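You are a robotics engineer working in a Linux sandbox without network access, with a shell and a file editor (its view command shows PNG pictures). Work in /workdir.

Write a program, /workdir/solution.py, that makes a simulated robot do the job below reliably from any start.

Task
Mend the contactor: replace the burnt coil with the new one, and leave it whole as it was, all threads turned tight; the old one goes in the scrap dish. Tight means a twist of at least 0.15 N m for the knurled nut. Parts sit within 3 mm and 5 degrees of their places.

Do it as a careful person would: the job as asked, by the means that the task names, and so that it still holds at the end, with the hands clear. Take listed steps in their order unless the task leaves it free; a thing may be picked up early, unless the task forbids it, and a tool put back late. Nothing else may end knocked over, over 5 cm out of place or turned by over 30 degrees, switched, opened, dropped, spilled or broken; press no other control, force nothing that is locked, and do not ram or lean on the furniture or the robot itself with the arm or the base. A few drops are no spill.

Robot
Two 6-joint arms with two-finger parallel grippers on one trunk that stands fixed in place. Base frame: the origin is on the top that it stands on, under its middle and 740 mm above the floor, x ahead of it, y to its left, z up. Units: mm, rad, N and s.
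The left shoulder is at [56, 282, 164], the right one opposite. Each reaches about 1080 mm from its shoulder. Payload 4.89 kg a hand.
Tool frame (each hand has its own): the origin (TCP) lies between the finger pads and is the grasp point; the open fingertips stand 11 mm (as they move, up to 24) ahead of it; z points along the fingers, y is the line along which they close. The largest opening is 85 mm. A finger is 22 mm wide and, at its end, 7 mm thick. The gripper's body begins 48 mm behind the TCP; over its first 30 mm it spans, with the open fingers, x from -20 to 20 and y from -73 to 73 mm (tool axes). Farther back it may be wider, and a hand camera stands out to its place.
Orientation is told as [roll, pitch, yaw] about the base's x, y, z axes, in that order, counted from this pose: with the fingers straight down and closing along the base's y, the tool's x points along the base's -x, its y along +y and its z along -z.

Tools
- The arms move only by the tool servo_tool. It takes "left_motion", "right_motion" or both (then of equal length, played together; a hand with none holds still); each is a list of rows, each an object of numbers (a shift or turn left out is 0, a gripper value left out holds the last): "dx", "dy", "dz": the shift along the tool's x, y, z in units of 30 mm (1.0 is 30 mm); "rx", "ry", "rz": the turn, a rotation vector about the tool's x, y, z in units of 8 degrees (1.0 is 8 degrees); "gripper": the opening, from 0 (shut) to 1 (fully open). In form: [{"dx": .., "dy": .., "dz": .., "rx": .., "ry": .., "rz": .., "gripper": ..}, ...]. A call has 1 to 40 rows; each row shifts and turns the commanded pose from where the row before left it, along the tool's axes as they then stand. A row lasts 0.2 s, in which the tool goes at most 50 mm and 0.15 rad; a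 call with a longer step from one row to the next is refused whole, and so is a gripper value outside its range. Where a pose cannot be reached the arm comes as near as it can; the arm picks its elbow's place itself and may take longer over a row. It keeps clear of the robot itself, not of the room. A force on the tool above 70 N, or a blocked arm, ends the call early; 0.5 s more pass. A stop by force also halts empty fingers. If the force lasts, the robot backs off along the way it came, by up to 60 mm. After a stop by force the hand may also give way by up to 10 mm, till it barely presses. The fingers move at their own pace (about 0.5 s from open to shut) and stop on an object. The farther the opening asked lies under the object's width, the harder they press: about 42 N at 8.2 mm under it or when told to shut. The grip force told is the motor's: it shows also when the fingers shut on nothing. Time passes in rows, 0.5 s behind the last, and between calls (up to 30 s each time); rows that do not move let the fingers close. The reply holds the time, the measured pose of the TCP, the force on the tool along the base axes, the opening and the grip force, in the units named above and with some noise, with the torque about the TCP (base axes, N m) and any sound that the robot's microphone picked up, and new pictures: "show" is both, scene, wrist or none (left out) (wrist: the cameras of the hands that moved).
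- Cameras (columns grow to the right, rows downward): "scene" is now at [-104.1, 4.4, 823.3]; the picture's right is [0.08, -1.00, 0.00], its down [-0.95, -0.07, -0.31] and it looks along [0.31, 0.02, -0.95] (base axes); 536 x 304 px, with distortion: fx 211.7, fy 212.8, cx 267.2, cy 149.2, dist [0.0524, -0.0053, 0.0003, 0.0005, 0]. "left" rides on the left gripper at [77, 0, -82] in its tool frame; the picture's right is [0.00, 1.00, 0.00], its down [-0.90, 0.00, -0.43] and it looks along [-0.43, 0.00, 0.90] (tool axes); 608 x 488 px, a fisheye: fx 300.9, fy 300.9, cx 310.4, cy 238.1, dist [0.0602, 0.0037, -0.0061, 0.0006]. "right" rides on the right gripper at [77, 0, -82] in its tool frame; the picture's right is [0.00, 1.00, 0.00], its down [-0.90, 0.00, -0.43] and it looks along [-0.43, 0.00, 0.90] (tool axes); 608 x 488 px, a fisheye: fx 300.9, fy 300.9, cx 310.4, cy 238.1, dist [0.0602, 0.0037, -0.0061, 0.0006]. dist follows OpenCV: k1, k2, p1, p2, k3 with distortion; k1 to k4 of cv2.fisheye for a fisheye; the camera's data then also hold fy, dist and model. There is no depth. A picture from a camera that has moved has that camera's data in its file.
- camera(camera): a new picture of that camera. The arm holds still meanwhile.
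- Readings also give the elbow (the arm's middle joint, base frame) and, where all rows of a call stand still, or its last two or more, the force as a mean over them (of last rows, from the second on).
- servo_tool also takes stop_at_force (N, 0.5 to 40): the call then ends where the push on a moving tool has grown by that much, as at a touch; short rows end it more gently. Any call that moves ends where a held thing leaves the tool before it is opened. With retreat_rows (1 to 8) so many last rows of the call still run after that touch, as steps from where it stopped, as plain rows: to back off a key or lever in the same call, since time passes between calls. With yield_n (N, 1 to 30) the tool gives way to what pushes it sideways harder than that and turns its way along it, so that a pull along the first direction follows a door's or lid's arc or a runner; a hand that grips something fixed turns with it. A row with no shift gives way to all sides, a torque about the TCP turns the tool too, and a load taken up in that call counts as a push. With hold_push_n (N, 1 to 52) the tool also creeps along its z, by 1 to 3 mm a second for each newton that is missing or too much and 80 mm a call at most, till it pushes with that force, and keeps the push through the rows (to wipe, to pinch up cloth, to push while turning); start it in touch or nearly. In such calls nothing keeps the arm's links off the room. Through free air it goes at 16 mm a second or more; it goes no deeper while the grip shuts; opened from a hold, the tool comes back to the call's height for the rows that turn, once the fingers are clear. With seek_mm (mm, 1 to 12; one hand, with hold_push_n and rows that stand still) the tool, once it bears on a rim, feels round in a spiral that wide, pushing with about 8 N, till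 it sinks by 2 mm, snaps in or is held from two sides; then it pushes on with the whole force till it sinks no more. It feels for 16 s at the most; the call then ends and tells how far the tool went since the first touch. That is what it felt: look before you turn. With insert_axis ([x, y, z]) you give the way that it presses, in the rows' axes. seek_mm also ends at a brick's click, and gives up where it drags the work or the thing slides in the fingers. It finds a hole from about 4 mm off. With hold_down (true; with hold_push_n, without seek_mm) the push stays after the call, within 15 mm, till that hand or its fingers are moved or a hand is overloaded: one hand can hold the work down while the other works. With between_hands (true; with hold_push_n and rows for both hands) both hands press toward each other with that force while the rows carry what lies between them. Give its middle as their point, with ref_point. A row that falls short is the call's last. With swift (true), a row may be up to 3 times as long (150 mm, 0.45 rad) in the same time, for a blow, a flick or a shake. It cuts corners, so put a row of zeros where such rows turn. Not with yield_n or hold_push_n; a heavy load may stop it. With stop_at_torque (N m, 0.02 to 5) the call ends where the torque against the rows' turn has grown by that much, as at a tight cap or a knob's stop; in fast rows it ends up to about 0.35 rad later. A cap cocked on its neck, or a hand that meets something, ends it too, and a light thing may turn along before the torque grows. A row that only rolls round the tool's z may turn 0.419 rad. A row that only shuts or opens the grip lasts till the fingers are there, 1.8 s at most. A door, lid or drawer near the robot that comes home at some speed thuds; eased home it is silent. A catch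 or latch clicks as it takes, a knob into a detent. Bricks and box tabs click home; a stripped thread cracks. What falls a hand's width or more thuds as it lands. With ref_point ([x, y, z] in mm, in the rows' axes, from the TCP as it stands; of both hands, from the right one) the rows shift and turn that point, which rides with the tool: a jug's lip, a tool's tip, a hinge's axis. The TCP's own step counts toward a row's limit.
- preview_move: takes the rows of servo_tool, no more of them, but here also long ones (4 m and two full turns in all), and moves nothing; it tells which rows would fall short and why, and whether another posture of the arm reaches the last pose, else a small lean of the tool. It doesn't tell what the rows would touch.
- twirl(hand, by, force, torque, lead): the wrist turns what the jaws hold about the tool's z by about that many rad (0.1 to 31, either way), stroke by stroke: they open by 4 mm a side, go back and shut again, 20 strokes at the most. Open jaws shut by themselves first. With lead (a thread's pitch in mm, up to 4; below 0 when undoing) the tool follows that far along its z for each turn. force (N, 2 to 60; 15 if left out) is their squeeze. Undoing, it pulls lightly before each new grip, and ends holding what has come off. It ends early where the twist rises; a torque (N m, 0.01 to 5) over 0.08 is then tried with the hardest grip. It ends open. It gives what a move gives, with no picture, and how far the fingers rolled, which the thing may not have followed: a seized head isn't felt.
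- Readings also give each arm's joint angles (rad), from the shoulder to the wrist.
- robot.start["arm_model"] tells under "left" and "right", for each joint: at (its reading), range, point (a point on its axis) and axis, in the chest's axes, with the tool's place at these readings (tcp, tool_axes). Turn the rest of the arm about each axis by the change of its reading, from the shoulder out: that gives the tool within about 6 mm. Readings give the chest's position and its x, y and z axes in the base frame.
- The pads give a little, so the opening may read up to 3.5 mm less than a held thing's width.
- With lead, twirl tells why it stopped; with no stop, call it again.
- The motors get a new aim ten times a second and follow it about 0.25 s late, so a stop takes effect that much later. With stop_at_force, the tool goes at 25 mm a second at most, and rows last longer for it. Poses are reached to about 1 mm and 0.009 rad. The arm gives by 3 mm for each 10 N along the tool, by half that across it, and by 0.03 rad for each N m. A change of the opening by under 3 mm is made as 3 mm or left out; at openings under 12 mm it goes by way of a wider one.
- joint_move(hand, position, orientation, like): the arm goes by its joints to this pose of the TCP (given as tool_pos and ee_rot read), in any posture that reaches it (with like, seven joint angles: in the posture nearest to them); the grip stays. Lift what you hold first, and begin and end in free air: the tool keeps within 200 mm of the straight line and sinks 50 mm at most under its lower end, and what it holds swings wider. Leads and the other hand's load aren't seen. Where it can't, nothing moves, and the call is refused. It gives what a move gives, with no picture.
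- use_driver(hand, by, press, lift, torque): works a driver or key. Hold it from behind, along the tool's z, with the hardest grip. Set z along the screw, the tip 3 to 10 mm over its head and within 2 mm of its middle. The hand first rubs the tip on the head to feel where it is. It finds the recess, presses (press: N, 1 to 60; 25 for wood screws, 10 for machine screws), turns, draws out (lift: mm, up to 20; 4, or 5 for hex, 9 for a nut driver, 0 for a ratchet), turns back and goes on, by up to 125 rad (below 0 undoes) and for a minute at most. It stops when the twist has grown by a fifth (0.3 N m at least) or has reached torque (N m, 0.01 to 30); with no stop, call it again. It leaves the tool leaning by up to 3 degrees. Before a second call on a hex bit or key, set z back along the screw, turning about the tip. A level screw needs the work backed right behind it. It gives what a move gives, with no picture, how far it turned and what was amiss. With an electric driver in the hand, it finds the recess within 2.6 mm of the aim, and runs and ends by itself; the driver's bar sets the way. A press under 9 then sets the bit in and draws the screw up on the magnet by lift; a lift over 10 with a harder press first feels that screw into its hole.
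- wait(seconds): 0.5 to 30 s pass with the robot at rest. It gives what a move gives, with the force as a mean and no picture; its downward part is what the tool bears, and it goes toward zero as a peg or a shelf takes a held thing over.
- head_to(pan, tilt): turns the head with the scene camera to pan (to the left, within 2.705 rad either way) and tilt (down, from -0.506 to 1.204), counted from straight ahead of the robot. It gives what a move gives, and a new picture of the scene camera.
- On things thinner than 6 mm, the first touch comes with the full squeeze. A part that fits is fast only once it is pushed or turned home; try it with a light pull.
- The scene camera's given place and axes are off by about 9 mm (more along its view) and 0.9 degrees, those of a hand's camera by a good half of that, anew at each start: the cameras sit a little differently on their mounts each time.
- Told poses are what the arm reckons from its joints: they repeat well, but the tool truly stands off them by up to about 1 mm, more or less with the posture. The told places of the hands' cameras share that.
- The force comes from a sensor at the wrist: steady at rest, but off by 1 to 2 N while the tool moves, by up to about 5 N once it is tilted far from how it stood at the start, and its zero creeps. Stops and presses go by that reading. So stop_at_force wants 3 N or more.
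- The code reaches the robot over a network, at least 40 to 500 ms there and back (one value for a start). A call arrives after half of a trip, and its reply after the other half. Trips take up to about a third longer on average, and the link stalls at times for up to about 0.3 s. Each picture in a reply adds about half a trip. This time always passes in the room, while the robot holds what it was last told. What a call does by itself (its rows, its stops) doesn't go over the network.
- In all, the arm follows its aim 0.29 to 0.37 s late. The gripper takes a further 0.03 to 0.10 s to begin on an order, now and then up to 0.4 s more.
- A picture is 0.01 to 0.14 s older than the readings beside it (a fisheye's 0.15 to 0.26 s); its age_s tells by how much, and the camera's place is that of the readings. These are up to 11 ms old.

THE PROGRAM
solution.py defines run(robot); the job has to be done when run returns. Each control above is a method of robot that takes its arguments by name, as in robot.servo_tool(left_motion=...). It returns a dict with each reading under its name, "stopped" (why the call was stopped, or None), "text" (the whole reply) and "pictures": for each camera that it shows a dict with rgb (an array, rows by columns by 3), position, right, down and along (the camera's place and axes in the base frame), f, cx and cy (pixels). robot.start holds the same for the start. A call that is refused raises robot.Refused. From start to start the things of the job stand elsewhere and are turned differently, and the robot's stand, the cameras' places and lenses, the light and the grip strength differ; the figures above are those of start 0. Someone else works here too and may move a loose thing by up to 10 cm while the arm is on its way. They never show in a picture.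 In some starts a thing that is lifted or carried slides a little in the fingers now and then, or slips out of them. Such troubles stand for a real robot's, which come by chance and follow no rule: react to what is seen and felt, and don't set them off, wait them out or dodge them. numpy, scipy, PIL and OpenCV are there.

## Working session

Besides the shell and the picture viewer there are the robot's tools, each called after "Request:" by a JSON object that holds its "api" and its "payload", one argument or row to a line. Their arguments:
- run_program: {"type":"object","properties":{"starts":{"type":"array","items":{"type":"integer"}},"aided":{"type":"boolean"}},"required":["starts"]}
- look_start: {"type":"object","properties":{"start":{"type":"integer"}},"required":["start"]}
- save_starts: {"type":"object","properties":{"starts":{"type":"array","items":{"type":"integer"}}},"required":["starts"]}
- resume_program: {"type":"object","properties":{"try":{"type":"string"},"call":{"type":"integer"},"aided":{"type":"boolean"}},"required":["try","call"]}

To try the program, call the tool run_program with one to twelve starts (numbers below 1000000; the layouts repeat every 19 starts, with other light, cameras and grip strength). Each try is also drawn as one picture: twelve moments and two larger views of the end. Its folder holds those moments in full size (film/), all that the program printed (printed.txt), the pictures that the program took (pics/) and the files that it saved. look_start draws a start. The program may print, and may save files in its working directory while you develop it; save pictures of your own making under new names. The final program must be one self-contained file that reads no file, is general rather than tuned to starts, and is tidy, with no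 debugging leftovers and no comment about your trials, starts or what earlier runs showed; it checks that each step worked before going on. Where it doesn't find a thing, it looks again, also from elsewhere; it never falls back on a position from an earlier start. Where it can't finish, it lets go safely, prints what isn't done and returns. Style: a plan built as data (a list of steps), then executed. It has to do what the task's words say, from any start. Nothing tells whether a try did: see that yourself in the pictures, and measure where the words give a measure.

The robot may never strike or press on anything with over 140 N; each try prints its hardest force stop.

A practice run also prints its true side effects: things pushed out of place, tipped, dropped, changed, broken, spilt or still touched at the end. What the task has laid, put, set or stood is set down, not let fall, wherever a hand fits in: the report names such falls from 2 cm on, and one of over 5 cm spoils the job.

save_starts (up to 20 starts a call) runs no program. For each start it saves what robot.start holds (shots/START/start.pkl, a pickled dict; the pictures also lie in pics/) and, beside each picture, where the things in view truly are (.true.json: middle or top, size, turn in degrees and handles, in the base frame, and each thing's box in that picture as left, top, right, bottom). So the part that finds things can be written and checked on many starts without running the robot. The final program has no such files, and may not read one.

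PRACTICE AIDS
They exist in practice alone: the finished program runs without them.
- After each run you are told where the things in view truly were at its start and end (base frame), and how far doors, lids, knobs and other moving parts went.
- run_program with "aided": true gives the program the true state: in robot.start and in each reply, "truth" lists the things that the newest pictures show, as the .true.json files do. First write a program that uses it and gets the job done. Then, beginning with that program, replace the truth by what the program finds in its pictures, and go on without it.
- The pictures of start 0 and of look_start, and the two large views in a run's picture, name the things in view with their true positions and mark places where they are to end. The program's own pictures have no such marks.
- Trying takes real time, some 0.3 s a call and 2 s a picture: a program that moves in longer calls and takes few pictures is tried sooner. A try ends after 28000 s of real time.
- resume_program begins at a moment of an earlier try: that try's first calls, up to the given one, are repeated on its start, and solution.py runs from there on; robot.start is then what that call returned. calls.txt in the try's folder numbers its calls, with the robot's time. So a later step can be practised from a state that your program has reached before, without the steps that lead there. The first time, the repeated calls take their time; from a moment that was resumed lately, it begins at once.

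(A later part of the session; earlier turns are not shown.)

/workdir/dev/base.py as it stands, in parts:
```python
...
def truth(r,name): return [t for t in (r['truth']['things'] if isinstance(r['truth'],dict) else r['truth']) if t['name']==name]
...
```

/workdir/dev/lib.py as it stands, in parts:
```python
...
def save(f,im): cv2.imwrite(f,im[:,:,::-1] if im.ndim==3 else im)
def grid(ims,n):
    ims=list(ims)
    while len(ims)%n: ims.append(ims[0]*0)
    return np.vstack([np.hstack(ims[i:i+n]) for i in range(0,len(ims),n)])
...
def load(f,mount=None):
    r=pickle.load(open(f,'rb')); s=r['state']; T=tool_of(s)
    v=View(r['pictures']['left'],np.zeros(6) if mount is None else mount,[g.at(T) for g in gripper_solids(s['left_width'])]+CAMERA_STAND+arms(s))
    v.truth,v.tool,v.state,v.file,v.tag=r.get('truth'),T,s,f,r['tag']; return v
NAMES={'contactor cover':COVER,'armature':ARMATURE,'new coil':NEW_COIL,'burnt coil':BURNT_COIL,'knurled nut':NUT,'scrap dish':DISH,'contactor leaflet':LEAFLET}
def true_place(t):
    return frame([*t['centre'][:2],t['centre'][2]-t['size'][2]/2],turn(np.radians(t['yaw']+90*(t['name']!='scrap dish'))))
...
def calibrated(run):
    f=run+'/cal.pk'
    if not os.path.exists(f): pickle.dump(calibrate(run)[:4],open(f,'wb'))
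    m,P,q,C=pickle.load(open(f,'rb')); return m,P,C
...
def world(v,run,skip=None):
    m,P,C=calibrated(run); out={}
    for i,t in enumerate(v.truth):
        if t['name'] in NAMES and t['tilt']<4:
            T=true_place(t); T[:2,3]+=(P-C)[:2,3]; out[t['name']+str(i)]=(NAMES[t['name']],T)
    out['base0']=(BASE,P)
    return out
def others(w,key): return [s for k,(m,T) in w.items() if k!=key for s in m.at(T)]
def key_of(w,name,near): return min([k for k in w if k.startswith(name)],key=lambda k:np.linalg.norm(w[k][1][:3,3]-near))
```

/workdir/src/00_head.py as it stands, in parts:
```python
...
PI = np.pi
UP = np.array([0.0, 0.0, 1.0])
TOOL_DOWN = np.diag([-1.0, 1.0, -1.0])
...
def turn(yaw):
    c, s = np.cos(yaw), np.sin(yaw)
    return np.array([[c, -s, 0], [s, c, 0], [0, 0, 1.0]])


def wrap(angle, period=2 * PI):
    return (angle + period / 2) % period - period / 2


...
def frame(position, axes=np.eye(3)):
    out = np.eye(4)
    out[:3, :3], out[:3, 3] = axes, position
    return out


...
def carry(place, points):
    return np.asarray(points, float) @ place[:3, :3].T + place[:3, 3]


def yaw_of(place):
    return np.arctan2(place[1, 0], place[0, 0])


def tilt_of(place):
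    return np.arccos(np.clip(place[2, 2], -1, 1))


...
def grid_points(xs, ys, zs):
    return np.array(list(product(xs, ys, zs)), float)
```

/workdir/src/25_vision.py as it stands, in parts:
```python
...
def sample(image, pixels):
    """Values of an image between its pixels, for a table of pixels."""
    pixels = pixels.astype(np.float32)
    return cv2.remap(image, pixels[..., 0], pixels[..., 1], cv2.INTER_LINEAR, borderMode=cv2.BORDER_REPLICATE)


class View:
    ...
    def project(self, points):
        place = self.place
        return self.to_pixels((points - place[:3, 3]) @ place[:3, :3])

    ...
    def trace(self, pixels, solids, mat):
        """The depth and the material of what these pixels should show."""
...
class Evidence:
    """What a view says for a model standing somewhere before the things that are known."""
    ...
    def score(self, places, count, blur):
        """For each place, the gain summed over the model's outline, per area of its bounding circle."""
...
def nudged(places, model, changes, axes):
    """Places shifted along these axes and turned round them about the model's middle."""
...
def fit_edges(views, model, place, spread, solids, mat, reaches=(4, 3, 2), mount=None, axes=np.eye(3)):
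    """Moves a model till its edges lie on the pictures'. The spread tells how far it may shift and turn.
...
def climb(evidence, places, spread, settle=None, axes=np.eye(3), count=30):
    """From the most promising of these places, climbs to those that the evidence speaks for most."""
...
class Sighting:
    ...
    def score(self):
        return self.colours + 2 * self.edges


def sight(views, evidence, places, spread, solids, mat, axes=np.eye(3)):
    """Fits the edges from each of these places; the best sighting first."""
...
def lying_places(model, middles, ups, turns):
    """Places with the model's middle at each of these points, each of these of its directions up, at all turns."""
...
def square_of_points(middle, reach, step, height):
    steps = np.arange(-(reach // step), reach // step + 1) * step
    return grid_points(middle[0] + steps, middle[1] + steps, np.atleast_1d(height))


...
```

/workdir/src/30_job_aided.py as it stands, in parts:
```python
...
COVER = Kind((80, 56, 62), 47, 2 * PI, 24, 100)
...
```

View /workdir/tmp/a.png

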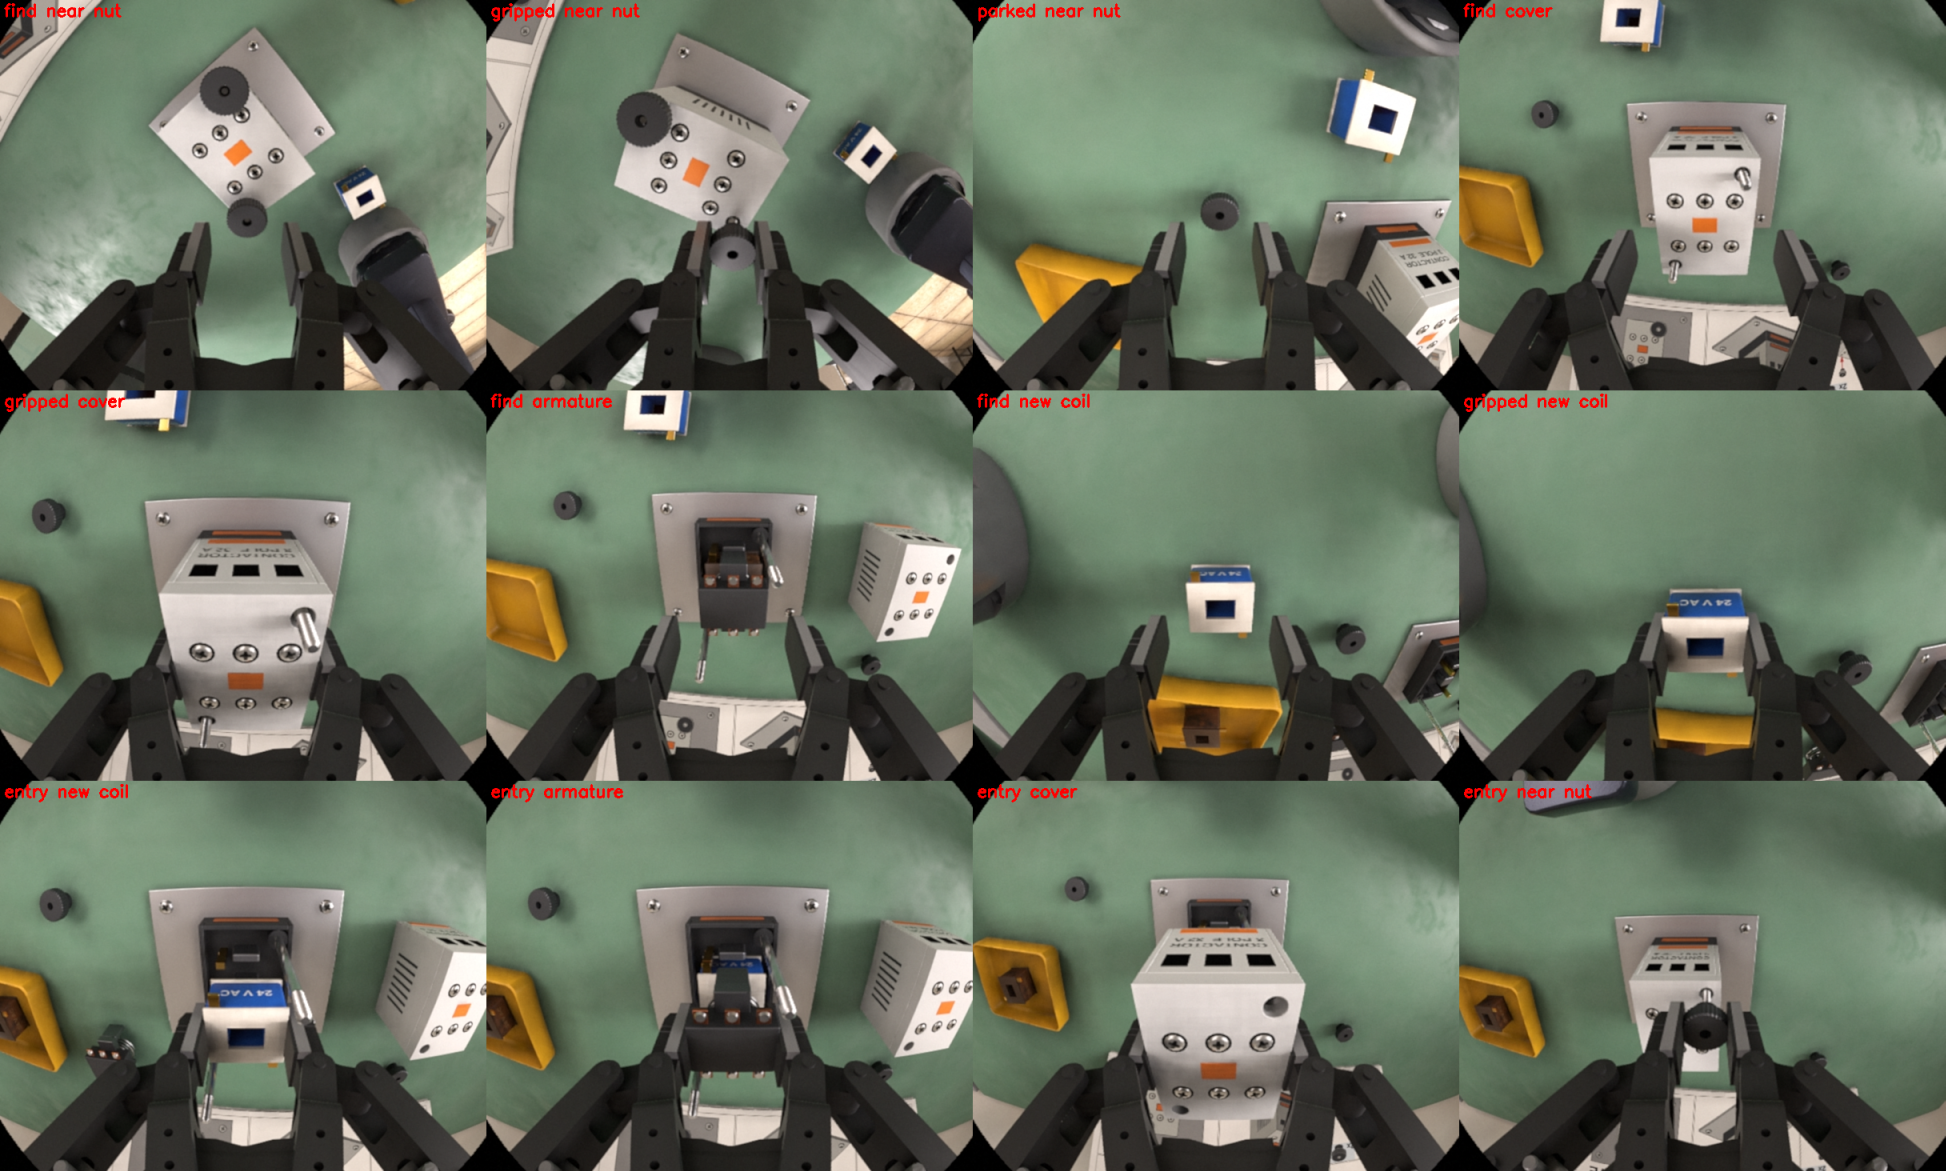

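```bash
cd /workdir; export OMP_NUM_THREADS=1 OPENBLAS_NUM_THREADS=1; cat > dev/t4.py <<'E'
exec(open('/workdir/dev/lib.py').read())
from multiprocessing import Pool
np.set_printoptions(suppress=True,linewidth=200)
TN={'near nut':'knurled nut','far nut':'knurled nut','cover':'contactor cover'}
def one(run):
    out=[]; rng=np.random.default_rng(1); m,B,C=calibrated(run)
    mat=Mat()
    for f in sorted(glob.glob(run+'/v*_survey*.pkl')): mat.add(load(f,m))
    for f in sorted(glob.glob(run+'/v*.pkl')):
        tag=f.split('/v')[-1][4:-4]
        if tag.split('_')[0] not in('find','parked','seated','tight'): continue
        v=load(f,m); name=' '.join(tag.split('_')[1:]); w=world(v,run)
        try: key=key_of(w,TN.get(name,name),v.tool[:3,3])
        except ValueError: continue
        model,T=w[key]; solids=others(w,key); t0=time.time()
        if np.linalg.norm(T[:2,3]-v.tool[:2,3])>60: continue
        prior=T@frame([*rng.uniform(-5,5,2),0],turn(rng.uniform(-.1,.1)))
        ev=[Evidence(v,model,solids,mat.border)]
        pl=climb(ev,lying_places(model,square_of_points(prior[:2,3],12,4,T[2,3]+model.middle[2]),[UP],yaw_of(prior)+np.arange(-2,3)*.12),np.array([2,2,0,0,0,.06]),count=8)
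        S=sight([v],ev,pl[:2],[2,2,0,0,0,.05*(not model.round)],solids,mat.border); P=S[0].place
        e=(P-T)[:2,3]@v.tool[:2,:2]
        out.append((tag.split('_')[0]+' '+TN.get(name,name)+(' in' if T[2,3]>10 else ''),*e,np.degrees(wrap(yaw_of(P)-yaw_of(T)))*(not model.round),S[0].colours,S[0].edges,time.time()-t0,f))
    return out
if __name__=='__main__':
    with Pool(2) as p: R=sum(p.map(one,sorted(glob.glob('runs/01[34]_start*'))),[])
    pickle.dump(R,open('tmp/t4.pk','wb'))
    for k in sorted({r[0] for r in R}):
        A=np.array([r[1:7] for r in R if r[0]==k]); print(f'{k:32}',len(A),'mean',A[:,:3].mean(0).round(1),'sd',A[:,:3].std(0).round(1),'max',abs(A[:,:3]).max(0).round(1),'col',np.percentile(A[:,3],[0,50]).round(2),'edge',np.percentile(A[:,4],[0,50]).round(2),'t',A[:,5].mean().round(2))
    for r in R:
        if max(abs(r[1]),abs(r[2]))>1.6 or abs(r[3])>3: print(r[0],np.round(r[1:6],2),r[7])
E
time python dev/t4.py
```

```text
find armature                    11 mean [0.  0.1 0.1] sd [0.4 0.4 0.3] max [1.1 1.  0.6] col [0.82 0.88] edge [0.26 0.31] t 0.34
find armature in                 15 mean [0.2 0.  0. ] sd [0.2 0.1 0.3] max [0.4 0.3 0.6] col [0.42 0.49] edge [0.26 0.3 ] t 0.47
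find burnt coil in               13 mean [-0.   0.  -0.1] sd [0.2 0.3 0.2] max [0.3 0.7 0.4] col [0.9  1.02] edge [0.2  0.24] t 0.43
find contactor cover             11 mean [-0.   0.2  0.1] sd [0.4 0.3 0.2] max [0.6 0.7 0.4] col [1.34 1.41] edge [0.65 0.77] t 0.42
find contactor cover in          16 mean [ 0. -0.  0.] sd [0.1 0.1 0.1] max [0.2 0.3 0.2] col [0.88 1.06] edge [0.67 0.74] t 0.54
find knurled nut                 20 mean [-0.  -0.1  0. ] sd [0.4 0.3 0. ] max [0.8 0.6 0. ] col [0.92 1.03] edge [0.41 0.49] t 0.22
find knurled nut in              34 mean [0.  0.1 0. ] sd [0.2 0.2 0. ] max [0.4 0.4 0. ] col [0.76 1.02] edge [0.46 0.59] t 0.3
find new coil                    16 mean [-0.   0.1  0.1] sd [0.3 0.4 0.4] max [0.6 0.6 0.7] col [-0.1   0.96] edge [0.22 0.43] t 0.37
parked armature                  13 mean [0.1 0.  0.2] sd [0.5 0.3 0.3] max [1.  0.7 0.6] col [0.8  0.89] edge [0.24 0.29] t 0.34
parked burnt coil                12 mean [0.1 0.1 0. ] sd [0.2 0.3 0.3] max [0.4 0.6 0.5] col [0.62 0.96] edge [0.29 0.41] t 0.36
parked contactor cover           15 mean [0.  0.2 0. ] sd [0.4 0.3 0.2] max [0.8 0.7 0.5] col [1.35 1.41] edge [0.67 0.77] t 0.42
parked knurled nut               32 mean [-0.  -0.1  0. ] sd [0.4 0.3 0. ] max [1.  0.8 0. ] col [0.9  1.03] edge [0.41 0.47] t 0.25
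parked new coil                  4 mean [-0.6 -0.1  0.2] sd [0.4 0.4 0.4] max [1.2 0.6 0.7] col [0.9  0.92] edge [0.35 0.42] t 0.35
seated armature in               11 mean [ 0.3 -0.  -0. ] sd [0.4 0.3 0.4] max [1.1 0.6 0.6] col [0.42 0.46] edge [0.23 0.31] t 0.44
seated contactor cover in        10 mean [-0.2 -0.1 -0. ] sd [0.3 0.3 0.3] max [0.5 0.6 0.5] col [0.8  0.91] edge [0.69 0.74] t 0.51
seated new coil in               11 mean [-0.1  0.2  0.2] sd [0.4 0.4 0.4] max [0.6 0.6 0.7] col [0.79 0.88] edge [0.18 0.33] t 0.41
tight knurled nut in             20 mean [-0. -0.  0.] sd [0.2 0.1 0. ] max [0.4 0.2 0. ] col [0.86 0.96] edge [0.48 0.67] t 0.27
real	1m19.834s
user	2m19.154s
sys	0m1.622s
```

```bash
cd /workdir; export OMP_NUM_THREADS=1 OPENBLAS_NUM_THREADS=1; cat > tmp/a.py <<'E'
exec(open('/workdir/dev/lib.py').read())
R=pickle.load(open('tmp/t4.pk','rb'))
ims=[]
for r in sorted([r for r in R if r[0]=='find new coil'],key=lambda r:r[4])[:4]:
    print(r); v=load(r[7]); ims.append(v.rgb.astype(np.uint8))
save('tmp/a.png',grid(ims,2))
E
python tmp/a.py
```

```text
('find new coil', np.float64(-0.19032199547086792), np.float64(0.3084797539466804), np.float64(0.13967497721575695), np.float32(-0.09739801), np.float64(0.2195881224702225), 0.46227335929870605, 'runs/014_start7/v037_find_new_coil.pkl')
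('find new coil', np.float64(-0.5164508030256247), np.float64(-0.03158523696390467), np.float64(0.4292912769490831), np.float32(0.92670625), np.float64(0.3818418566029662), 0.38955092430114746, 'runs/013_start4/v032_find_new_coil.pkl')
('find new coil', np.float64(-0.2704223398775852), np.float64(0.2761443307859411), np.float64(-0.2239504845902599), np.float32(0.93447125), np.float64(0.32391476006035613), 0.4680976867675781, 'runs/013_start1/v032_find_new_coil.pkl')
('find new coil', np.float64(0.45805115766748294), np.float64(0.6477247606509279), np.float64(0.13864706213451233), np.float32(0.939875), np.float64(0.3889165487195728), 0.3329200744628906, 'runs/014_start6/v037_find_new_coil.pkl')
```

View /workdir/tmp/a.png

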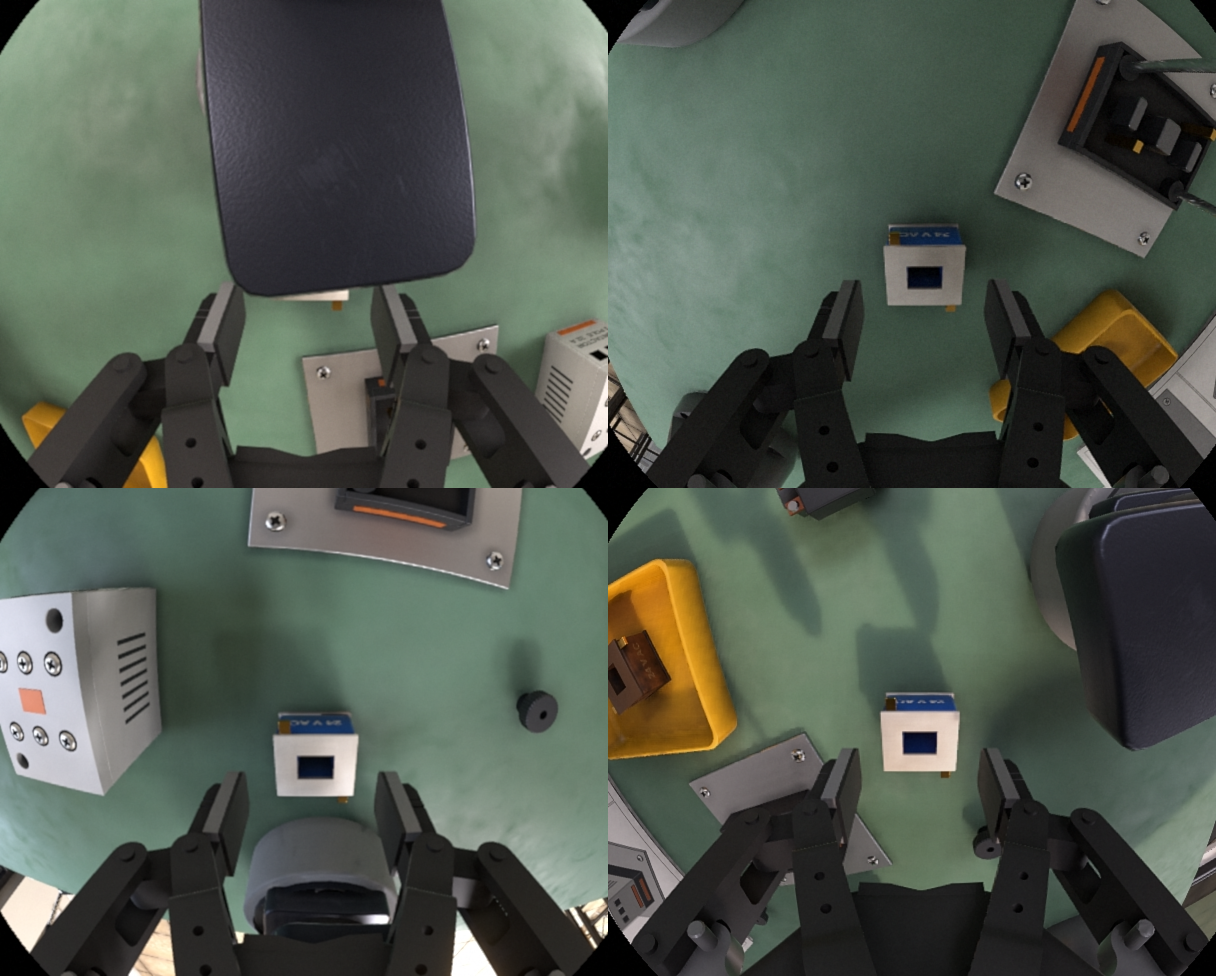

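```bash
cd /workdir; export OMP_NUM_THREADS=1 OPENBLAS_NUM_THREADS=1; cat > dev/t5.py <<'E'
exec(open('/workdir/dev/lib.py').read())
from multiprocessing import Pool
np.set_printoptions(suppress=True,linewidth=200)
TN={'near nut':'knurled nut','far nut':'knurled nut','cover':'contactor cover'}
GRIP={'knurled nut':26.5,'contactor cover':47,'armature':33,'new coil':33,'burnt coil':33}
def one(run):
    out=[]; rng=np.random.default_rng(1); m,B,C=calibrated(run)
    mat=Mat()
    for f in sorted(glob.glob(run+'/v*_survey*.pkl')): mat.add(load(f,m))
    for f in sorted(glob.glob(run+'/v*.pkl')):
        tag=f.split('/v')[-1][4:-4]
        if tag.split('_')[0] not in('gripped','lifted','carried','entry','in'): continue
        v=load(f,m); name=' '.join(tag.split('_')[1:]); name=TN.get(name,name); w=world(v,run); model=NAMES[name]
        ts=[t for t in v.truth if t['name']==name]
        if not ts: print('none',f); continue
        t=min(ts,key=lambda t:np.linalg.norm(t['centre']-v.tool[:3,3])); T=true_place(t); T[:2,3]+=(B-C)[:2,3]
        key=name+str(v.truth.index(t)); solids=others(w,key); t0=time.time()
        A=v.tool[:3,:3]
        hold=frame([0,0,GRIP[name]],TOOL_DOWN)
        prior=v.tool@hold
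        q=np.round(wrap(yaw_of(T)-yaw_of(prior))/(PI/2))*(not model.round); prior=prior@frame([0,0,0],turn(q*PI/2))
        ev=[Evidence(v,model,solids,mat.border)]
        ch=np.array([[x,0,z,0,p,0] for x in range(-9,10,3) for z in range(-12,40,3) for p in(-.3,-.15,0,.15,.3)])
        pl=climb(ev,nudged(prior,model,ch,A),np.array([1.5,0,1.5,0,.07,0]),axes=A,count=8)
        S=sight([v],ev,np.r_[pl[:2],prior[None]],[2,.7,2,.01,.06,.015],solids,mat.border,A); P=S[0].place
        e=(carry(P,model.middle)-np.array(t['centre'])-np.r_[(B-C)[:2,3],0])@A
        h=(carry(P,model.middle)-carry(prior,model.middle))@A
        out.append((tag.split('_')[0]+' '+name,*e,np.degrees(tilt_of(P)),S[0].colours,S[0].edges,time.time()-t0,t['tilt'],f,h))
    return out
if __name__=='__main__':
    with Pool(2) as p: R=sum(p.map(one,sorted(glob.glob('runs/01[34]_start*'))),[])
    pickle.dump(R,open('tmp/t5.pk','wb'))
    for k in sorted({r[0] for r in R}):
        A=np.array([r[1:8] for r in R if r[0]==k]); print(f'{k:26}',len(A),'med',np.median(A[:,:4],0).round(1),'sd',A[:,:4].std(0).round(1),'col',np.percentile(A[:,4],[0,50]).round(2),'edge',np.percentile(A[:,5],[0,50]).round(2),'t',A[:,6].mean().round(2))
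    for r in R:
        if max(abs(r[1]),abs(r[2]),abs(r[3])/1.5)>1.8 or abs(r[4]-r[8])>4 or abs(r[10]).max()>3: print(r[0],np.round(r[1:7],2),r[8],r[9][5:],r[10].round(1))
E
time python dev/t5.py
```

```text
carried armature           13 med [-0.5  0.1  0.9  1.2] sd [5.5 0.6 5.7 4.3] col [0.44 0.71] edge [0.06 0.3 ] t 0.42
carried burnt coil         12 med [-0.4 -0.   0.3  0.4] sd [0.4 0.3 0.7 0.8] col [0.58 0.84] edge [0.24 0.3 ] t 0.45
carried contactor cover    15 med [-0.2  0.2  0.2  0.2] sd [2.6 0.3 7.6 6.2] col [0.83 1.07] edge [0.05 0.68] t 0.62
carried knurled nut        34 med [ 0.3 -0.  -0.   0.9] sd [ 3.5  0.4 10.7  3.3] col [0.56 0.89] edge [0.07 0.41] t 0.32
carried new coil           4 med [-1.9 -0.3  1.3  2.2] sd [2.9 0.2 2.3 3.8] col [0.66 0.73] edge [0.17 0.28] t 0.42
entry armature             11 med [ 0.4  0.2 -0.   2.1] sd [0.7 0.3 0.8 1.6] col [0.48 0.59] edge [0.28 0.32] t 0.52
entry contactor cover      10 med [-0.5  0.2  0.4  0.2] sd [ 3.5  0.5 11.9  7.2] col [0.48 0.56] edge [0.1  0.65] t 0.68
entry knurled nut          20 med [ 0.4  0.  -0.1  1.1] sd [0.4 0.3 0.4 0.3] col [0.48 0.86] edge [0.32 0.49] t 0.38
entry new coil             12 med [-0.5 -0.1  0.2  0.3] sd [0.4 0.3 0.4 0.1] col [0.33 0.56] edge [0.31 0.39] t 0.56
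gripped armature           20 med [0.3 0.1 0.1 1.1] sd [0.7 0.3 0.5 0.8] col [0.4  0.58] edge [0.22 0.27] t 0.48
gripped burnt coil         9 med [-0.3  0.2  0.3  0.5] sd [2.9 0.3 2.9 1.5] col [0.48 0.7 ] edge [0.15 0.26] t 0.5
gripped contactor cover    20 med [-0.1  0.   0.1  0.2] sd [0.2 0.3 0.1 0.1] col [0.42 0.82] edge [0.52 0.67] t 0.65
gripped knurled nut        39 med [ 0.4 -0.   0.   0.9] sd [3.3 0.3 3.3 2.6] col [0.11 0.86] edge [0.21 0.35] t 0.34
gripped new coil           13 med [-0.8  0.2  0.6  0.1] sd [2.8 0.4 4.5 2.6] col [0.   0.74] edge [0.   0.41] t 0.44
in armature                11 med [ 0.2  0.1 -0.3  2.2] sd [4.2 0.5 3.7 1.2] col [0.5  0.59] edge [0.18 0.27] t 0.54
in contactor cover         10 med [-0.4  0.1  0.1  0.2] sd [0.5 0.5 2.3 0.7] col [0.4  0.63] edge [0.14 0.67] t 0.71
in knurled nut             20 med [ 0.4 -0.   0.2  0.6] sd [0.3 0.2 0.4 0.5] col [0.39 0.83] edge [0.25 0.48] t 0.39
in new coil                11 med [-0.2  0.4  0.4  0.4] sd [3.2 0.3 3.  2.4] col [0.09 0.41] edge [0.24 0.31] t 0.53
lifted armature            26 med [-0.2  0.   0.6  1.2] sd [4.6 0.5 5.1 2.2] col [0.47 0.7 ] edge [0.04 0.3 ] t 0.5
lifted burnt coil          13 med [-0.2  0.1  0.6  0.4] sd [0.4 0.3 0.5 0.3] col [0.72 0.8 ] edge [0.3  0.36] t 0.57
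lifted contactor cover     27 med [-0.1  0.1  0.3  0.2] sd [3.3 0.3 9.8 7.4] col [0.42 0.82] edge [0.05 0.68] t 0.69
lifted knurled nut         54 med [ 0.4  0.  -0.1  1.2] sd [0.4 0.3 0.6 0.9] col [0.3  0.86] edge [0.31 0.41] t 0.35
lifted new coil            16 med [-0.3  0.2  0.5  0.3] sd [2.4 0.3 4.6 3.2] col [0.   0.75] edge [0.   0.42] t 0.47
lifted contactor cover [0.1  0.06 0.54 0.07 0.77 0.73] 0 013_start0/v019_lifted_cover.pkl [0.3 0.6 9.8]
carried contactor cover [-4.22 -0.47  9.4   1.62  1.2   0.24] 0 013_start0/v020_carried_cover.pkl [-2.8 -0.2 19.5]
lifted armature [-12.62  -0.84  15.2    3.31   0.83   0.04] 0 013_start0/v023_lifted_armature.pkl [-12.4  -0.5  23.9]
carried armature [-12.6   -1.17  12.56   8.01   0.88   0.13] 0 013_start0/v024_carried_armature.pkl [-13.2  -0.2  21.7]
lifted burnt coil [-0.38  0.38  0.79  0.14  0.76  0.35] 0 013_start0/v027_lifted_burnt_coil.pkl [-0.4  0.8  3.3]
lifted contactor cover [-0.42 -0.19  0.58  0.13  0.66  0.73] 0 013_start1/v019_lifted_cover.pkl [-1.6  0.   9.2]
carried contactor cover [0.21 0.23 0.09 0.23 1.34 0.75] 0 013_start1/v020_carried_cover.pkl [-1.6 -0.1 23.1]
lifted armature [-11.29   1.26  15.86   0.53   0.75   0.1 ] 0 013_start1/v023_lifted_armature.pkl [-11.4   1.2  24.9]
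carried armature [-8.2   0.78  8.3   1.18  0.84  0.14] 0 013_start1/v024_carried_armature.pkl [-8.6  0.8 17.3]
lifted burnt coil [0.08 0.14 0.54 1.13 0.8  0.41] 0 013_start1/v027_lifted_burnt_coil.pkl [-1.  -0.2  3.8]
carried burnt coil [-0.79 -0.31  1.63  3.17  0.9   0.24] 0 013_start1/v030_carried_burnt_coil.pkl [0.1 0.5 4.5]
lifted new coil [-0.88  0.1   0.77  0.19  0.79  0.3 ] 0 013_start1/v033_lifted_new_coil.pkl [-0.9  0.2 16.3]
entry new coil [-0.07  0.11  0.03  0.23  0.53  0.39] 0 013_start1/v035_entry_new_coil.pkl [-2.2  0.2 15.9]
lifted contactor cover [ 0.04  0.16 -0.1   0.04  0.42  0.71] 0 013_start2/v019_lifted_cover.pkl [-0.9  0.1  9. ]
lifted contactor cover [-9.82 -0.15 33.52  4.49  0.87  0.23] 0 013_start3/v019_lifted_cover.pkl [-9.5 -0.3 43.4]
carried contactor cover [-9.77 -0.28 29.68 25.31  1.23  0.05] 0 013_start3/v020_carried_cover.pkl [-9.7 -0.3 39.2]
lifted armature [-10.52  -0.31  11.44   6.49   0.78   0.13] 0 013_start3/v023_lifted_armature.pkl [-11.7  -0.3  20.6]
carried armature [-12.27  -0.59  16.35  12.98   0.92   0.06] 0 013_start3/v024_carried_armature.pkl [-12.9  -0.8  25.4]
lifted burnt coil [-0.25  0.47  0.9   0.18  0.89  0.36] 0 013_start3/v027_lifted_burnt_coil.pkl [-0.7  0.3  4. ]
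carried burnt coil [-0.16  0.29  0.53  0.37  0.88  0.35] 0 013_start3/v030_carried_burnt_coil.pkl [-1.3  0.2  4. ]
lifted new coil [ 0.53 -0.03  0.23  0.31  0.83  0.42] 0 013_start3/v033_lifted_new_coil.pkl [-0.3 -0.4  3.7]
entry new coil [-0.25 -0.05 -0.16  0.19  0.53  0.35] 0 013_start3/v035_entry_new_coil.pkl [-0.6 -0.   3.4]
in new coil [-1.54 -0.24  1.2   1.14  0.56  0.33] 0 013_start3/v036_in_new_coil.pkl [-1.8  0.1  4.5]
lifted armature [-11.18  -0.65  12.02   2.73   0.9    0.1 ] 0 013_start3/v039_lifted_armature.pkl [-11.8  -0.5  22. ]
entry armature [-1.16 -0.1   1.99  0.24  0.55  0.29] 0 013_start3/v041_entry_armature.pkl [-1.5  0.3 11. ]
in armature [-3.63  0.12  4.44  2.8   0.65  0.18] 0 013_start3/v042_in_armature.pkl [-4.1  0.  13.9]
lifted contactor cover [-9.54  0.11 30.02 24.31  1.24  0.05] 0 013_start3/v045_lifted_cover.pkl [-10.2  -0.2  38.6]
entry contactor cover [-9.41 -0.89 32.68 24.21  0.85  0.1 ] 0 013_start3/v047_entry_cover.pkl [-9.8 -0.5 41.6]
in contactor cover [ 1.13 -1.18 -7.52  2.34  0.4   0.14] 0 013_start3/v048_in_cover.pkl [ 0.5 -0.6  1.3]
lifted contactor cover [-8.47 -0.51 27.32  5.01  1.    0.23] 0 013_start4/v019_lifted_cover.pkl [-9.3 -0.7 36.7]
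carried contactor cover [-0.57  0.38  0.16  0.18  1.27  0.74] 0 013_start4/v020_carried_cover.pkl [-0.8 -0.1 15.7]
lifted armature [-2.85  0.27  2.96  0.63  0.81  0.24] 0 013_start4/v023_lifted_armature.pkl [-3.4 -0.1 11.6]
carried armature [-14.39   0.44  12.8   11.02   0.88   0.1 ] 0 013_start4/v024_carried_armature.pkl [-14.7  -0.3  22.7]
lifted burnt coil [0.08 0.11 0.41 1.01 0.81 0.34] 0 013_start4/v027_lifted_burnt_coil.pkl [-0.6 -0.1  3.3]
carried burnt coil [-0.42 -0.16  0.23  0.85  0.78  0.3 ] 0 013_start4/v030_carried_burnt_coil.pkl [-0.4 -0.1  3. ]
in new coil [-1.49  0.54  1.24  0.43  0.57  0.3 ] 0 013_start4/v036_in_new_coil.pkl [-2.4  0.3  4. ]
lifted armature [-12.75   0.17  11.33  10.83   0.86   0.12] 0 013_start4/v039_lifted_armature.pkl [-12.1  -0.4  20.8]
entry armature [-0.82 -0.04  1.68  1.86  0.6   0.28] 0 013_start4/v041_entry_armature.pkl [-0.6  0.2 11. ]
in armature [-10.34  -0.25  10.03   4.57   0.62   0.21] 0 013_start4/v042_in_armature.pkl [-10.3  -0.6  19.3]
lifted contactor cover [-9.56  0.39 16.33 32.13  1.12  0.09] 0 013_start4/v045_lifted_cover.pkl [-10.1   0.   26.1]
entry contactor cover [-8.74 -0.17 26.81  5.24  1.03  0.23] 0 013_start4/v047_entry_cover.pkl [-9.  -0.4 40.3]
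in contactor cover [-0.68  0.09  0.12  0.1   0.86  0.68] 0 013_start4/v048_in_cover.pkl [-0.7  0.2 13.3]
carried knurled nut [-11.01   1.21  60.74   9.48   0.74   0.07] 47 013_start5/v012_carried_near_nut.pkl [-11.4  -0.1  14.9]
in new coil [-2.42  0.14  2.32  1.94  0.62  0.3 ] 0 014_start0/v042_in_new_coil.pkl [-2.6  0.4  2.8]
carried knurled nut [-16.99  -0.05  18.92  18.08   1.1    0.08] 2 014_start10/v013_carried_near_nut.pkl [-17.2   0.  -15.8]
carried new coil [-1.78 -0.21  0.94  2.23  0.72  0.32] 0 014_start11/v040_carried_new_coil.pkl [-2.1  0.4  3.4]
entry armature [ 0.91  0.21 -0.11  6.53  0.66  0.29] 0 014_start11/v053_entry_armature.pkl [-0.9 -0.5 -0.2]
in armature [-9.98  1.25  8.09  3.81  0.68  0.22] 0 014_start11/v054_in_armature.pkl [-11.5   0.8   7.7]
gripped knurled nut [-13.46   0.31  13.15  11.23   1.05   0.21] 0 014_start13/v059_gripped_near_nut.pkl [-13.8  -0.3  12.9]
gripped new coil [-7.3   1.01  6.06 10.13  0.79  0.2 ] 0 014_start14/v038_gripped_new_coil.pkl [-9.1  0.3  8.2]
lifted new coil [-9.01  0.7   7.5  11.    0.83  0.19] 0 014_start14/v039_lifted_new_coil.pkl [-10.6   0.7   9.8]
carried new coil [-7.91 -0.28  6.11  9.99  0.75  0.17] 0 014_start14/v040_carried_new_coil.pkl [-7.9  0.6  8.2]
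gripped knurled nut [-9.75  0.89  9.83  9.05  0.9   0.21] 0 014_start18/v067_gripped_far_nut.pkl [-10.8   0.3   9.1]
gripped new coil [ -9.1    0.65 -14.71   0.11   0.     0.  ] 0 014_start7/v038_gripped_new_coil.pkl [ -9.  -0. -12.]
lifted new coil [ 3.15  0.86 18.58  8.71  0.    0.  ] 0 014_start7/v039_lifted_new_coil.pkl [ 3. -0. 21.]
carried new coil [-1.95 -0.71  1.72  2.26  0.66  0.24] 0 014_start7/v040_carried_new_coil.pkl [-3.   0.1  3.6]
lifted contactor cover [ 0.23  0.73 -0.19  0.15  1.06  0.75] 0 014_start8/v022_lifted_cover.pkl [ 0.9  0.4 29.7]
carried contactor cover [-0.82  0.4   0.14  0.13  1.38  0.77] 0 014_start8/v023_carried_cover.pkl [ 1.   0.5 29.7]
lifted knurled nut [-0.27  0.2   0.99  0.27  0.8   0.43] 0 014_start9/v017_lifted_far_nut.pkl [ 0.2  0.2 -3.2]
carried knurled nut [-1.37 -0.06  1.57  1.11  0.92  0.35] 0 014_start9/v018_carried_far_nut.pkl [-0.7 -0.4 -3. ]
gripped burnt coil [-9.32  0.22  9.35  5.04  0.91  0.15] 0 014_start9/v031_gripped_burnt_coil.pkl [-9.1 -0.   9.6]
in new coil [-11.18   0.15  11.01   8.81   0.71   0.24] 0 014_start9/v048_in_new_coil.pkl [-11.    0.1  10.5]
gripped knurled nut [-11.84  -0.17  12.87  10.57   1.09   0.23] 0 014_start9/v073_gripped_far_nut.pkl [-11.8  -0.2  12.4]
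real	1m58.787s
user	3m17.298s
sys	0m1.421s
```

```bash
cd /workdir; export OMP_NUM_THREADS=1 OPENBLAS_NUM_THREADS=1; python - <<'E'
s=open('dev/t5.py').read()
a=s.index("        ch=np.array"); b=s.index("        e=(carry")
s=s[:a]+'''        same=sight([v],ev,[prior],[.7,.5,.5,.005,.015,.015],solids,mat.border,A)[0]
        sl=nudged(prior,model,np.outer(np.arange(-14,36),[0,0,1,0,0,0]),A)
        best=sl[np.argmax(ev[0].score(sl,1500,0))]
        moved=sight([v],ev,[best],[1,.5,2,.01,.05,.015],solids,mat.border,A)[0]
        S=[moved if moved.score>same.score+.08 else same]; P=S[0].place
'''+s[b:]
s=s.replace("t['tilt'],f,h))","t['tilt'],f,h,moved.score-same.score))").replace("r[10].round(1))","r[10].round(1),round(r[11],2))").replace("abs(r[10]).max()>3:","abs(r[10]).max()>3 and '013_start' not in r[9] or r[11]>.08 and abs(r[10]).max()<3:").replace(">1.8 or",">1.3 or")
open('dev/t5.py','w').write(s)
E
time python dev/t5.py
cat > dev/t6.py <<'E'
exec(open('/workdir/dev/lib.py').read())
from multiprocessing import Pool
def one(run):
    out=[]; m,B,C=calibrated(run)
    for f in sorted(glob.glob(run+'/v*.pkl'))[::2]:
        v=load(f,m); w=world(v,run)
        for key,(model,T) in w.items():
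            if model not in(NEW_COIL,COVER): continue
            mid=carry(T,model.middle); d=np.linalg.norm(v.eye-mid)
            if d>260: continue
            S=[s for k,(mm,TT) in w.items() for s in mm.at(TT)]
            P=None
            for side in(-1,1):
                x,z0,z1=(15.7,15,7) if model is NEW_COIL else (40.1,5.8,14)
                pts=np.array([grid_points([side*x],np.linspace(-10,10,21),z+np.linspace(-2,2,5)) for z in(z0,z1)]).reshape(-1,3)
                facing=side*T[:3,0]@(v.eye-carry(T,pts[0]))/d
                if facing<.15: continue
                if P is None: P,e=fit_edges([v],model,T,[1,1,.5,0,0,.02],others(w,key),None)
                W=carry(P,pts); px=v.project(W); depth,_=v.trace(px,others(w,key)+model.at(P),None)
                vis=np.abs(depth-np.linalg.norm(W-v.eye,axis=1))<2
                if vis.mean()<.8: continue
                red=sample(v.colours,px.reshape(2,-1,2))[...,0].mean(1)
                out.append((model is COVER,side,facing*300/d,red[0]-red[1],f))
    return out
if __name__=='__main__':
    with Pool(2) as p: R=sum(p.map(one,sorted(glob.glob('runs/01[34]_start*'))),[])
    for c in(0,1):
        for side in(-1,1):
            for lo,hi in((0,.4),(.4,.7),(.7,9)):
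                a=[r[3] for r in R if r[0]==c and r[1]==side and lo<=r[2]<hi]
                if a: print(c,side,lo,len(a),np.percentile(a,[0,5,50,95,100]).round(2))
E
time python dev/t6.py
```

```text
carried armature           13 med [-0.1 -0.   0.3  0.3] sd [0.5 0.4 0.4 0.3] col [0.43 0.68] edge [0.24 0.3 ] t 0.28
carried burnt coil         12 med [-0.2 -0.   0.3  0.3] sd [0.3 0.3 0.6 0.2] col [0.58 0.83] edge [0.26 0.3 ] t 0.31
carried contactor cover    15 med [-0.2  0.2  0.1  0.2] sd [0.5 0.2 0.3 0.1] col [0.83 1.06] edge [0.52 0.7 ] t 0.43
carried knurled nut        34 med [-0.1  0.   0.4  0.2] sd [0.6 0.4 9.5 0.3] col [0.58 0.9 ] edge [0.06 0.4 ] t 0.22
carried new coil           4 med [-0.5 -0.4  0.8  9. ] sd [0.2 0.2 0.6 5. ] col [0.37 0.5 ] edge [0.13 0.19] t 0.31
entry armature             11 med [0.3 0.2 0.1 0.3] sd [0.4 0.4 0.4 0.4] col [0.48 0.56] edge [0.28 0.31] t 0.41
entry contactor cover      10 med [-0.4  0.3  0.2  0.2] sd [0.2 0.3 0.3 0.2] col [0.49 0.56] edge [0.58 0.7 ] t 0.49
entry knurled nut          20 med [-0.   0.1  0.3  0.2] sd [0.4 0.3 0.5 0.3] col [0.5  0.86] edge [0.31 0.47] t 0.29
entry new coil             12 med [-0.3 -0.  -0.1  0.3] sd [0.3 0.3 0.3 0.1] col [0.31 0.55] edge [0.31 0.39] t 0.4
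gripped armature           20 med [0.2 0.1 0.2 0.4] sd [0.5 0.3 0.3 0.5] col [0.41 0.6 ] edge [0.23 0.27] t 0.34
gripped burnt coil         9 med [ 0.  -0.1 -0.1  0.1] sd [0.2 0.3 0.3 0. ] col [0.48 0.7 ] edge [0.21 0.25] t 0.39
gripped contactor cover    20 med [-0.1  0.1  0.1  0.2] sd [0.2 0.3 0.1 0.1] col [0.42 0.82] edge [0.52 0.66] t 0.44
gripped knurled nut        39 med [-0.1  0.   0.5  0.2] sd [0.5 0.3 0.4 0.1] col [0.12 0.86] edge [0.25 0.33] t 0.24
gripped new coil           13 med [-0.2  0.2  0.1  0.3] sd [0.4 0.3 0.8 4.5] col [0.   0.74] edge [0.   0.42] t 0.29
in armature                11 med [0.2 0.1 0.  0.3] sd [0.4 0.4 0.2 0.5] col [0.47 0.58] edge [0.22 0.27] t 0.42
in contactor cover         10 med [-0.5  0.1  0.1  0.1] sd [0.3 0.3 0.1 0.1] col [0.59 0.65] edge [0.55 0.67] t 0.48
in knurled nut             20 med [0.1 0.  0.6 0.2] sd [0.3 0.2 0.5 0.3] col [0.39 0.83] edge [0.24 0.48] t 0.3
in new coil                11 med [0.  0.3 0.  0.2] sd [0.4 0.3 0.2 0.2] col [0.09 0.42] edge [0.27 0.33] t 0.41
lifted armature            26 med [0.1 0.1 0.4 0.3] sd [0.5 0.4 0.7 1. ] col [0.47 0.68] edge [0.15 0.29] t 0.36
lifted burnt coil          13 med [-0.1  0.1  0.5  0.2] sd [0.3 0.3 0.5 0.2] col [0.72 0.79] edge [0.31 0.36] t 0.43
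lifted contactor cover     27 med [-0.   0.2  0.1  0.2] sd [0.3 0.2 0.3 0.1] col [0.42 0.77] edge [0.54 0.7 ] t 0.48
lifted knurled nut         54 med [-0.1  0.   0.4  0.2] sd [0.5 0.3 0.7 0.5] col [0.33 0.87] edge [0.28 0.39] t 0.26
lifted new coil            16 med [0.1 0.2 0.2 0.3] sd [0.4 0.3 0.9 5.7] col [-0.04  0.72] edge [0.   0.41] t 0.33
lifted armature [-0.86  0.22  2.54  2.91  0.79  0.15] 0 013_start0/v023_lifted_armature.pkl [-0.6  0.6 11.2] 0.46
carried knurled nut [ 1.04  0.3  -0.63  1.2   0.8   0.44] 0 013_start1/v012_carried_near_nut.pkl [-0.5  0.1  0.7] 0.08
lifted knurled nut [0.06 0.34 0.89 1.9  0.6  0.35] 0 013_start1/v015_lifted_far_nut.pkl [ 0.3 -0.5  1.7] 0.08
lifted armature [ 0.86 -0.19  3.03  4.66  0.62  0.15] 0 013_start1/v023_lifted_armature.pkl [ 0.7 -0.2 12. ] 0.34
lifted knurled nut [-0.38  0.08  0.43  1.39  0.97  0.45] 0 013_start3/v011_lifted_near_nut.pkl [-0.1 -0.4  1.4] 0.12
carried knurled nut [ 0.09 -0.27 -0.48  1.17  0.95  0.42] 0 013_start3/v012_carried_near_nut.pkl [-0.7  0.   1.2] 0.12
lifted knurled nut [-0.25  0.48  1.6   1.79  0.87  0.49] 0 013_start3/v015_lifted_far_nut.pkl [-0.3 -0.2  2.6] 0.31
carried knurled nut [0.41 0.16 0.14 0.72 0.88 0.41] 0 013_start3/v016_carried_far_nut.pkl [-0.5 -0.2  1.9] 0.16
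lifted knurled nut [ 0.38 -0.38  0.42  1.1   0.93  0.4 ] 0 013_start3/v051_lifted_near_nut.pkl [-0.4 -0.2  1.8] 0.11
entry knurled nut [0.   0.23 0.3  1.17 0.89 0.46] 0 013_start3/v053_entry_near_nut.pkl [-0.5  0.4  2.4] 0.21
in knurled nut [ 0.27 -0.07  0.74  1.38  0.83  0.47] 0 013_start3/v054_in_near_nut.pkl [-0.5  0.1  2.1] 0.18
lifted new coil [ 0.1   0.11 -0.52  0.24  0.65  0.34] 0 013_start4/v033_lifted_new_coil.pkl [-1.1  0.2  2.3] 0.11
entry new coil [-0.34  0.1  -0.46  0.35  0.59  0.36] 0 013_start4/v035_entry_new_coil.pkl [-1.7  0.1  2.7] 0.27
entry knurled nut [-0.14  0.35  0.85  0.35  0.91  0.54] 0 013_start4/v053_entry_near_nut.pkl [ 0.  -0.2  2.1] 0.1
entry knurled nut [ 0.73 -0.01 -0.67  1.11  0.86  0.52] 0 013_start4/v060_entry_far_nut.pkl [ 0.4 -0.1 -1.6] 0.09
lifted knurled nut [ 0.68  0.61 -0.33  2.46  0.92  0.39] 0 013_start5/v011_lifted_near_nut.pkl [-0.1  0.2  0.5] 0.1
carried knurled nut [-0.07  1.33 45.64  0.01  0.58  0.06] 47 013_start5/v012_carried_near_nut.pkl [-0.5  0.  -0.2] -0.01
carried knurled nut [ 0.12  0.05 34.67  0.17  0.58  0.12] 2 014_start10/v013_carried_near_nut.pkl [-0.1  0.1 -0. ] 0.03
lifted knurled nut [-1.45 -0.11  1.06  0.26  0.72  0.33] 0 014_start11/v017_lifted_far_nut.pkl [-0.1 -0.3 -0.2] 0.07
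gripped new coil [-0.41 -0.2   0.13  0.42  0.74  0.38] 0 014_start11/v038_gripped_new_coil.pkl [-1.7  0.1  2.3] 1.11
lifted new coil [ 0.18 -0.17  1.46 10.13  0.48  0.17] 0 014_start11/v039_lifted_new_coil.pkl [-1.5 -0.1  3.3] 0.39
carried new coil [-0.48 -0.18  0.48  6.11  0.62  0.21] 0 014_start11/v040_carried_new_coil.pkl [-0.8  0.4  3. ] 0.53
gripped new coil [ 0.45  0.5  -0.11  0.8   0.78  0.44] 0 014_start14/v038_gripped_new_coil.pkl [-1.4 -0.2  2. ] 1.12
lifted new coil [ 0.69  0.21  1.81 15.86  0.38  0.15] 0 014_start14/v039_lifted_new_coil.pkl [-0.9  0.2  4.1] 0.16
carried new coil [-0.7  -0.55  1.16 12.86  0.37  0.17] 0 014_start14/v040_carried_new_coil.pkl [-0.7  0.3  3.2] 0.22
lifted knurled nut [-1.38  0.51  1.09  0.36  0.77  0.35] 0 014_start18/v017_lifted_far_nut.pkl [ 0.1 -0.3 -0. ] -0.03
carried knurled nut [-1.44  0.24  2.61  0.04  0.92  0.3 ] 0 014_start6/v013_carried_near_nut.pkl [-1.   0.2 -0.5] 0.08
lifted knurled nut [ 0.73 -0.21 -0.28  0.75  0.87  0.42] 1 014_start6/v017_lifted_far_nut.pkl [ 0.3  0.3 -2.3] 0.11
carried knurled nut [-1.64 -0.02  2.54  0.34  0.96  0.4 ] 0 014_start6/v018_carried_far_nut.pkl [-0.4  0.1 -0.4] 0.06
gripped new coil [-0.1   0.65 -2.71 17.3   0.    0.  ] 0 014_start7/v038_gripped_new_coil.pkl [0. 0. 0.] 0.0
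lifted new coil [ 0.15  0.86 -2.42 17.3  -0.04  0.  ] 0 014_start7/v039_lifted_new_coil.pkl [-0. -0. -0.] 0.04
carried new coil [-0.53 -0.75  1.15 11.81  0.38  0.13] 0 014_start7/v040_carried_new_coil.pkl [-1.5  0.   3. ] 0.29
lifted contactor cover [ 0.22  0.71 -0.18  0.11  1.06  0.75] 0 014_start8/v022_lifted_cover.pkl [ 0.9  0.3 29.7] 2.09
carried contactor cover [-0.83  0.38  0.15  0.09  1.38  0.77] 0 014_start8/v023_carried_cover.pkl [ 1.   0.5 29.7] 2.35
in armature [-0.29  0.06  0.44  1.73  0.62  0.35] 0 014_start8/v049_in_armature.pkl [ 0.8  0.5 -3. ] 0.21
lifted knurled nut [0.04 0.17 0.59 0.23 0.78 0.44] 0 014_start9/v017_lifted_far_nut.pkl [ 0.5  0.2 -3.6] 0.27
carried knurled nut [-0.41  0.01  0.54  0.31  0.9   0.39] 0 014_start9/v018_carried_far_nut.pkl [ 0.2 -0.3 -4.1] 0.41
gripped armature [ 0.4  -0.27 -0.05  1.89  0.59  0.27] 0 014_start9/v026_gripped_armature.pkl [ 0.5 -0.4  0.4] 0.09
0 -1 0 15 [-0.27 -0.26 -0.16 -0.09 -0.08]
0 -1 0.4 24 [-0.31 -0.25 -0.15  0.02  0.05]
0 -1 0.7 31 [-0.15 -0.13 -0.04  0.16  0.29]
0 1 0 13 [-0.13 -0.11 -0.05 -0.01  0.  ]
0 1 0.4 20 [-0.25 -0.23 -0.15  0.09  0.11]
0 1 0.7 8 [-0.17 -0.17 -0.05  0.09  0.1 ]
1 -1 0 95 [0.07 0.13 0.27 0.4  0.48]
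1 -1 0.4 67 [0.27 0.34 0.47 0.58 0.59]
1 -1 0.7 23 [0.44 0.45 0.49 0.54 0.59]
1 1 0 20 [-0.01 -0.01 -0.    0.    0.  ]
1 1 0.4 6 [0. 0. 0. 0. 0.]
real	1m27.203s
user	2m22.532s
sys	0m1.896s

real	0m41.906s
user	1m7.492s
sys	0m2.714s
```

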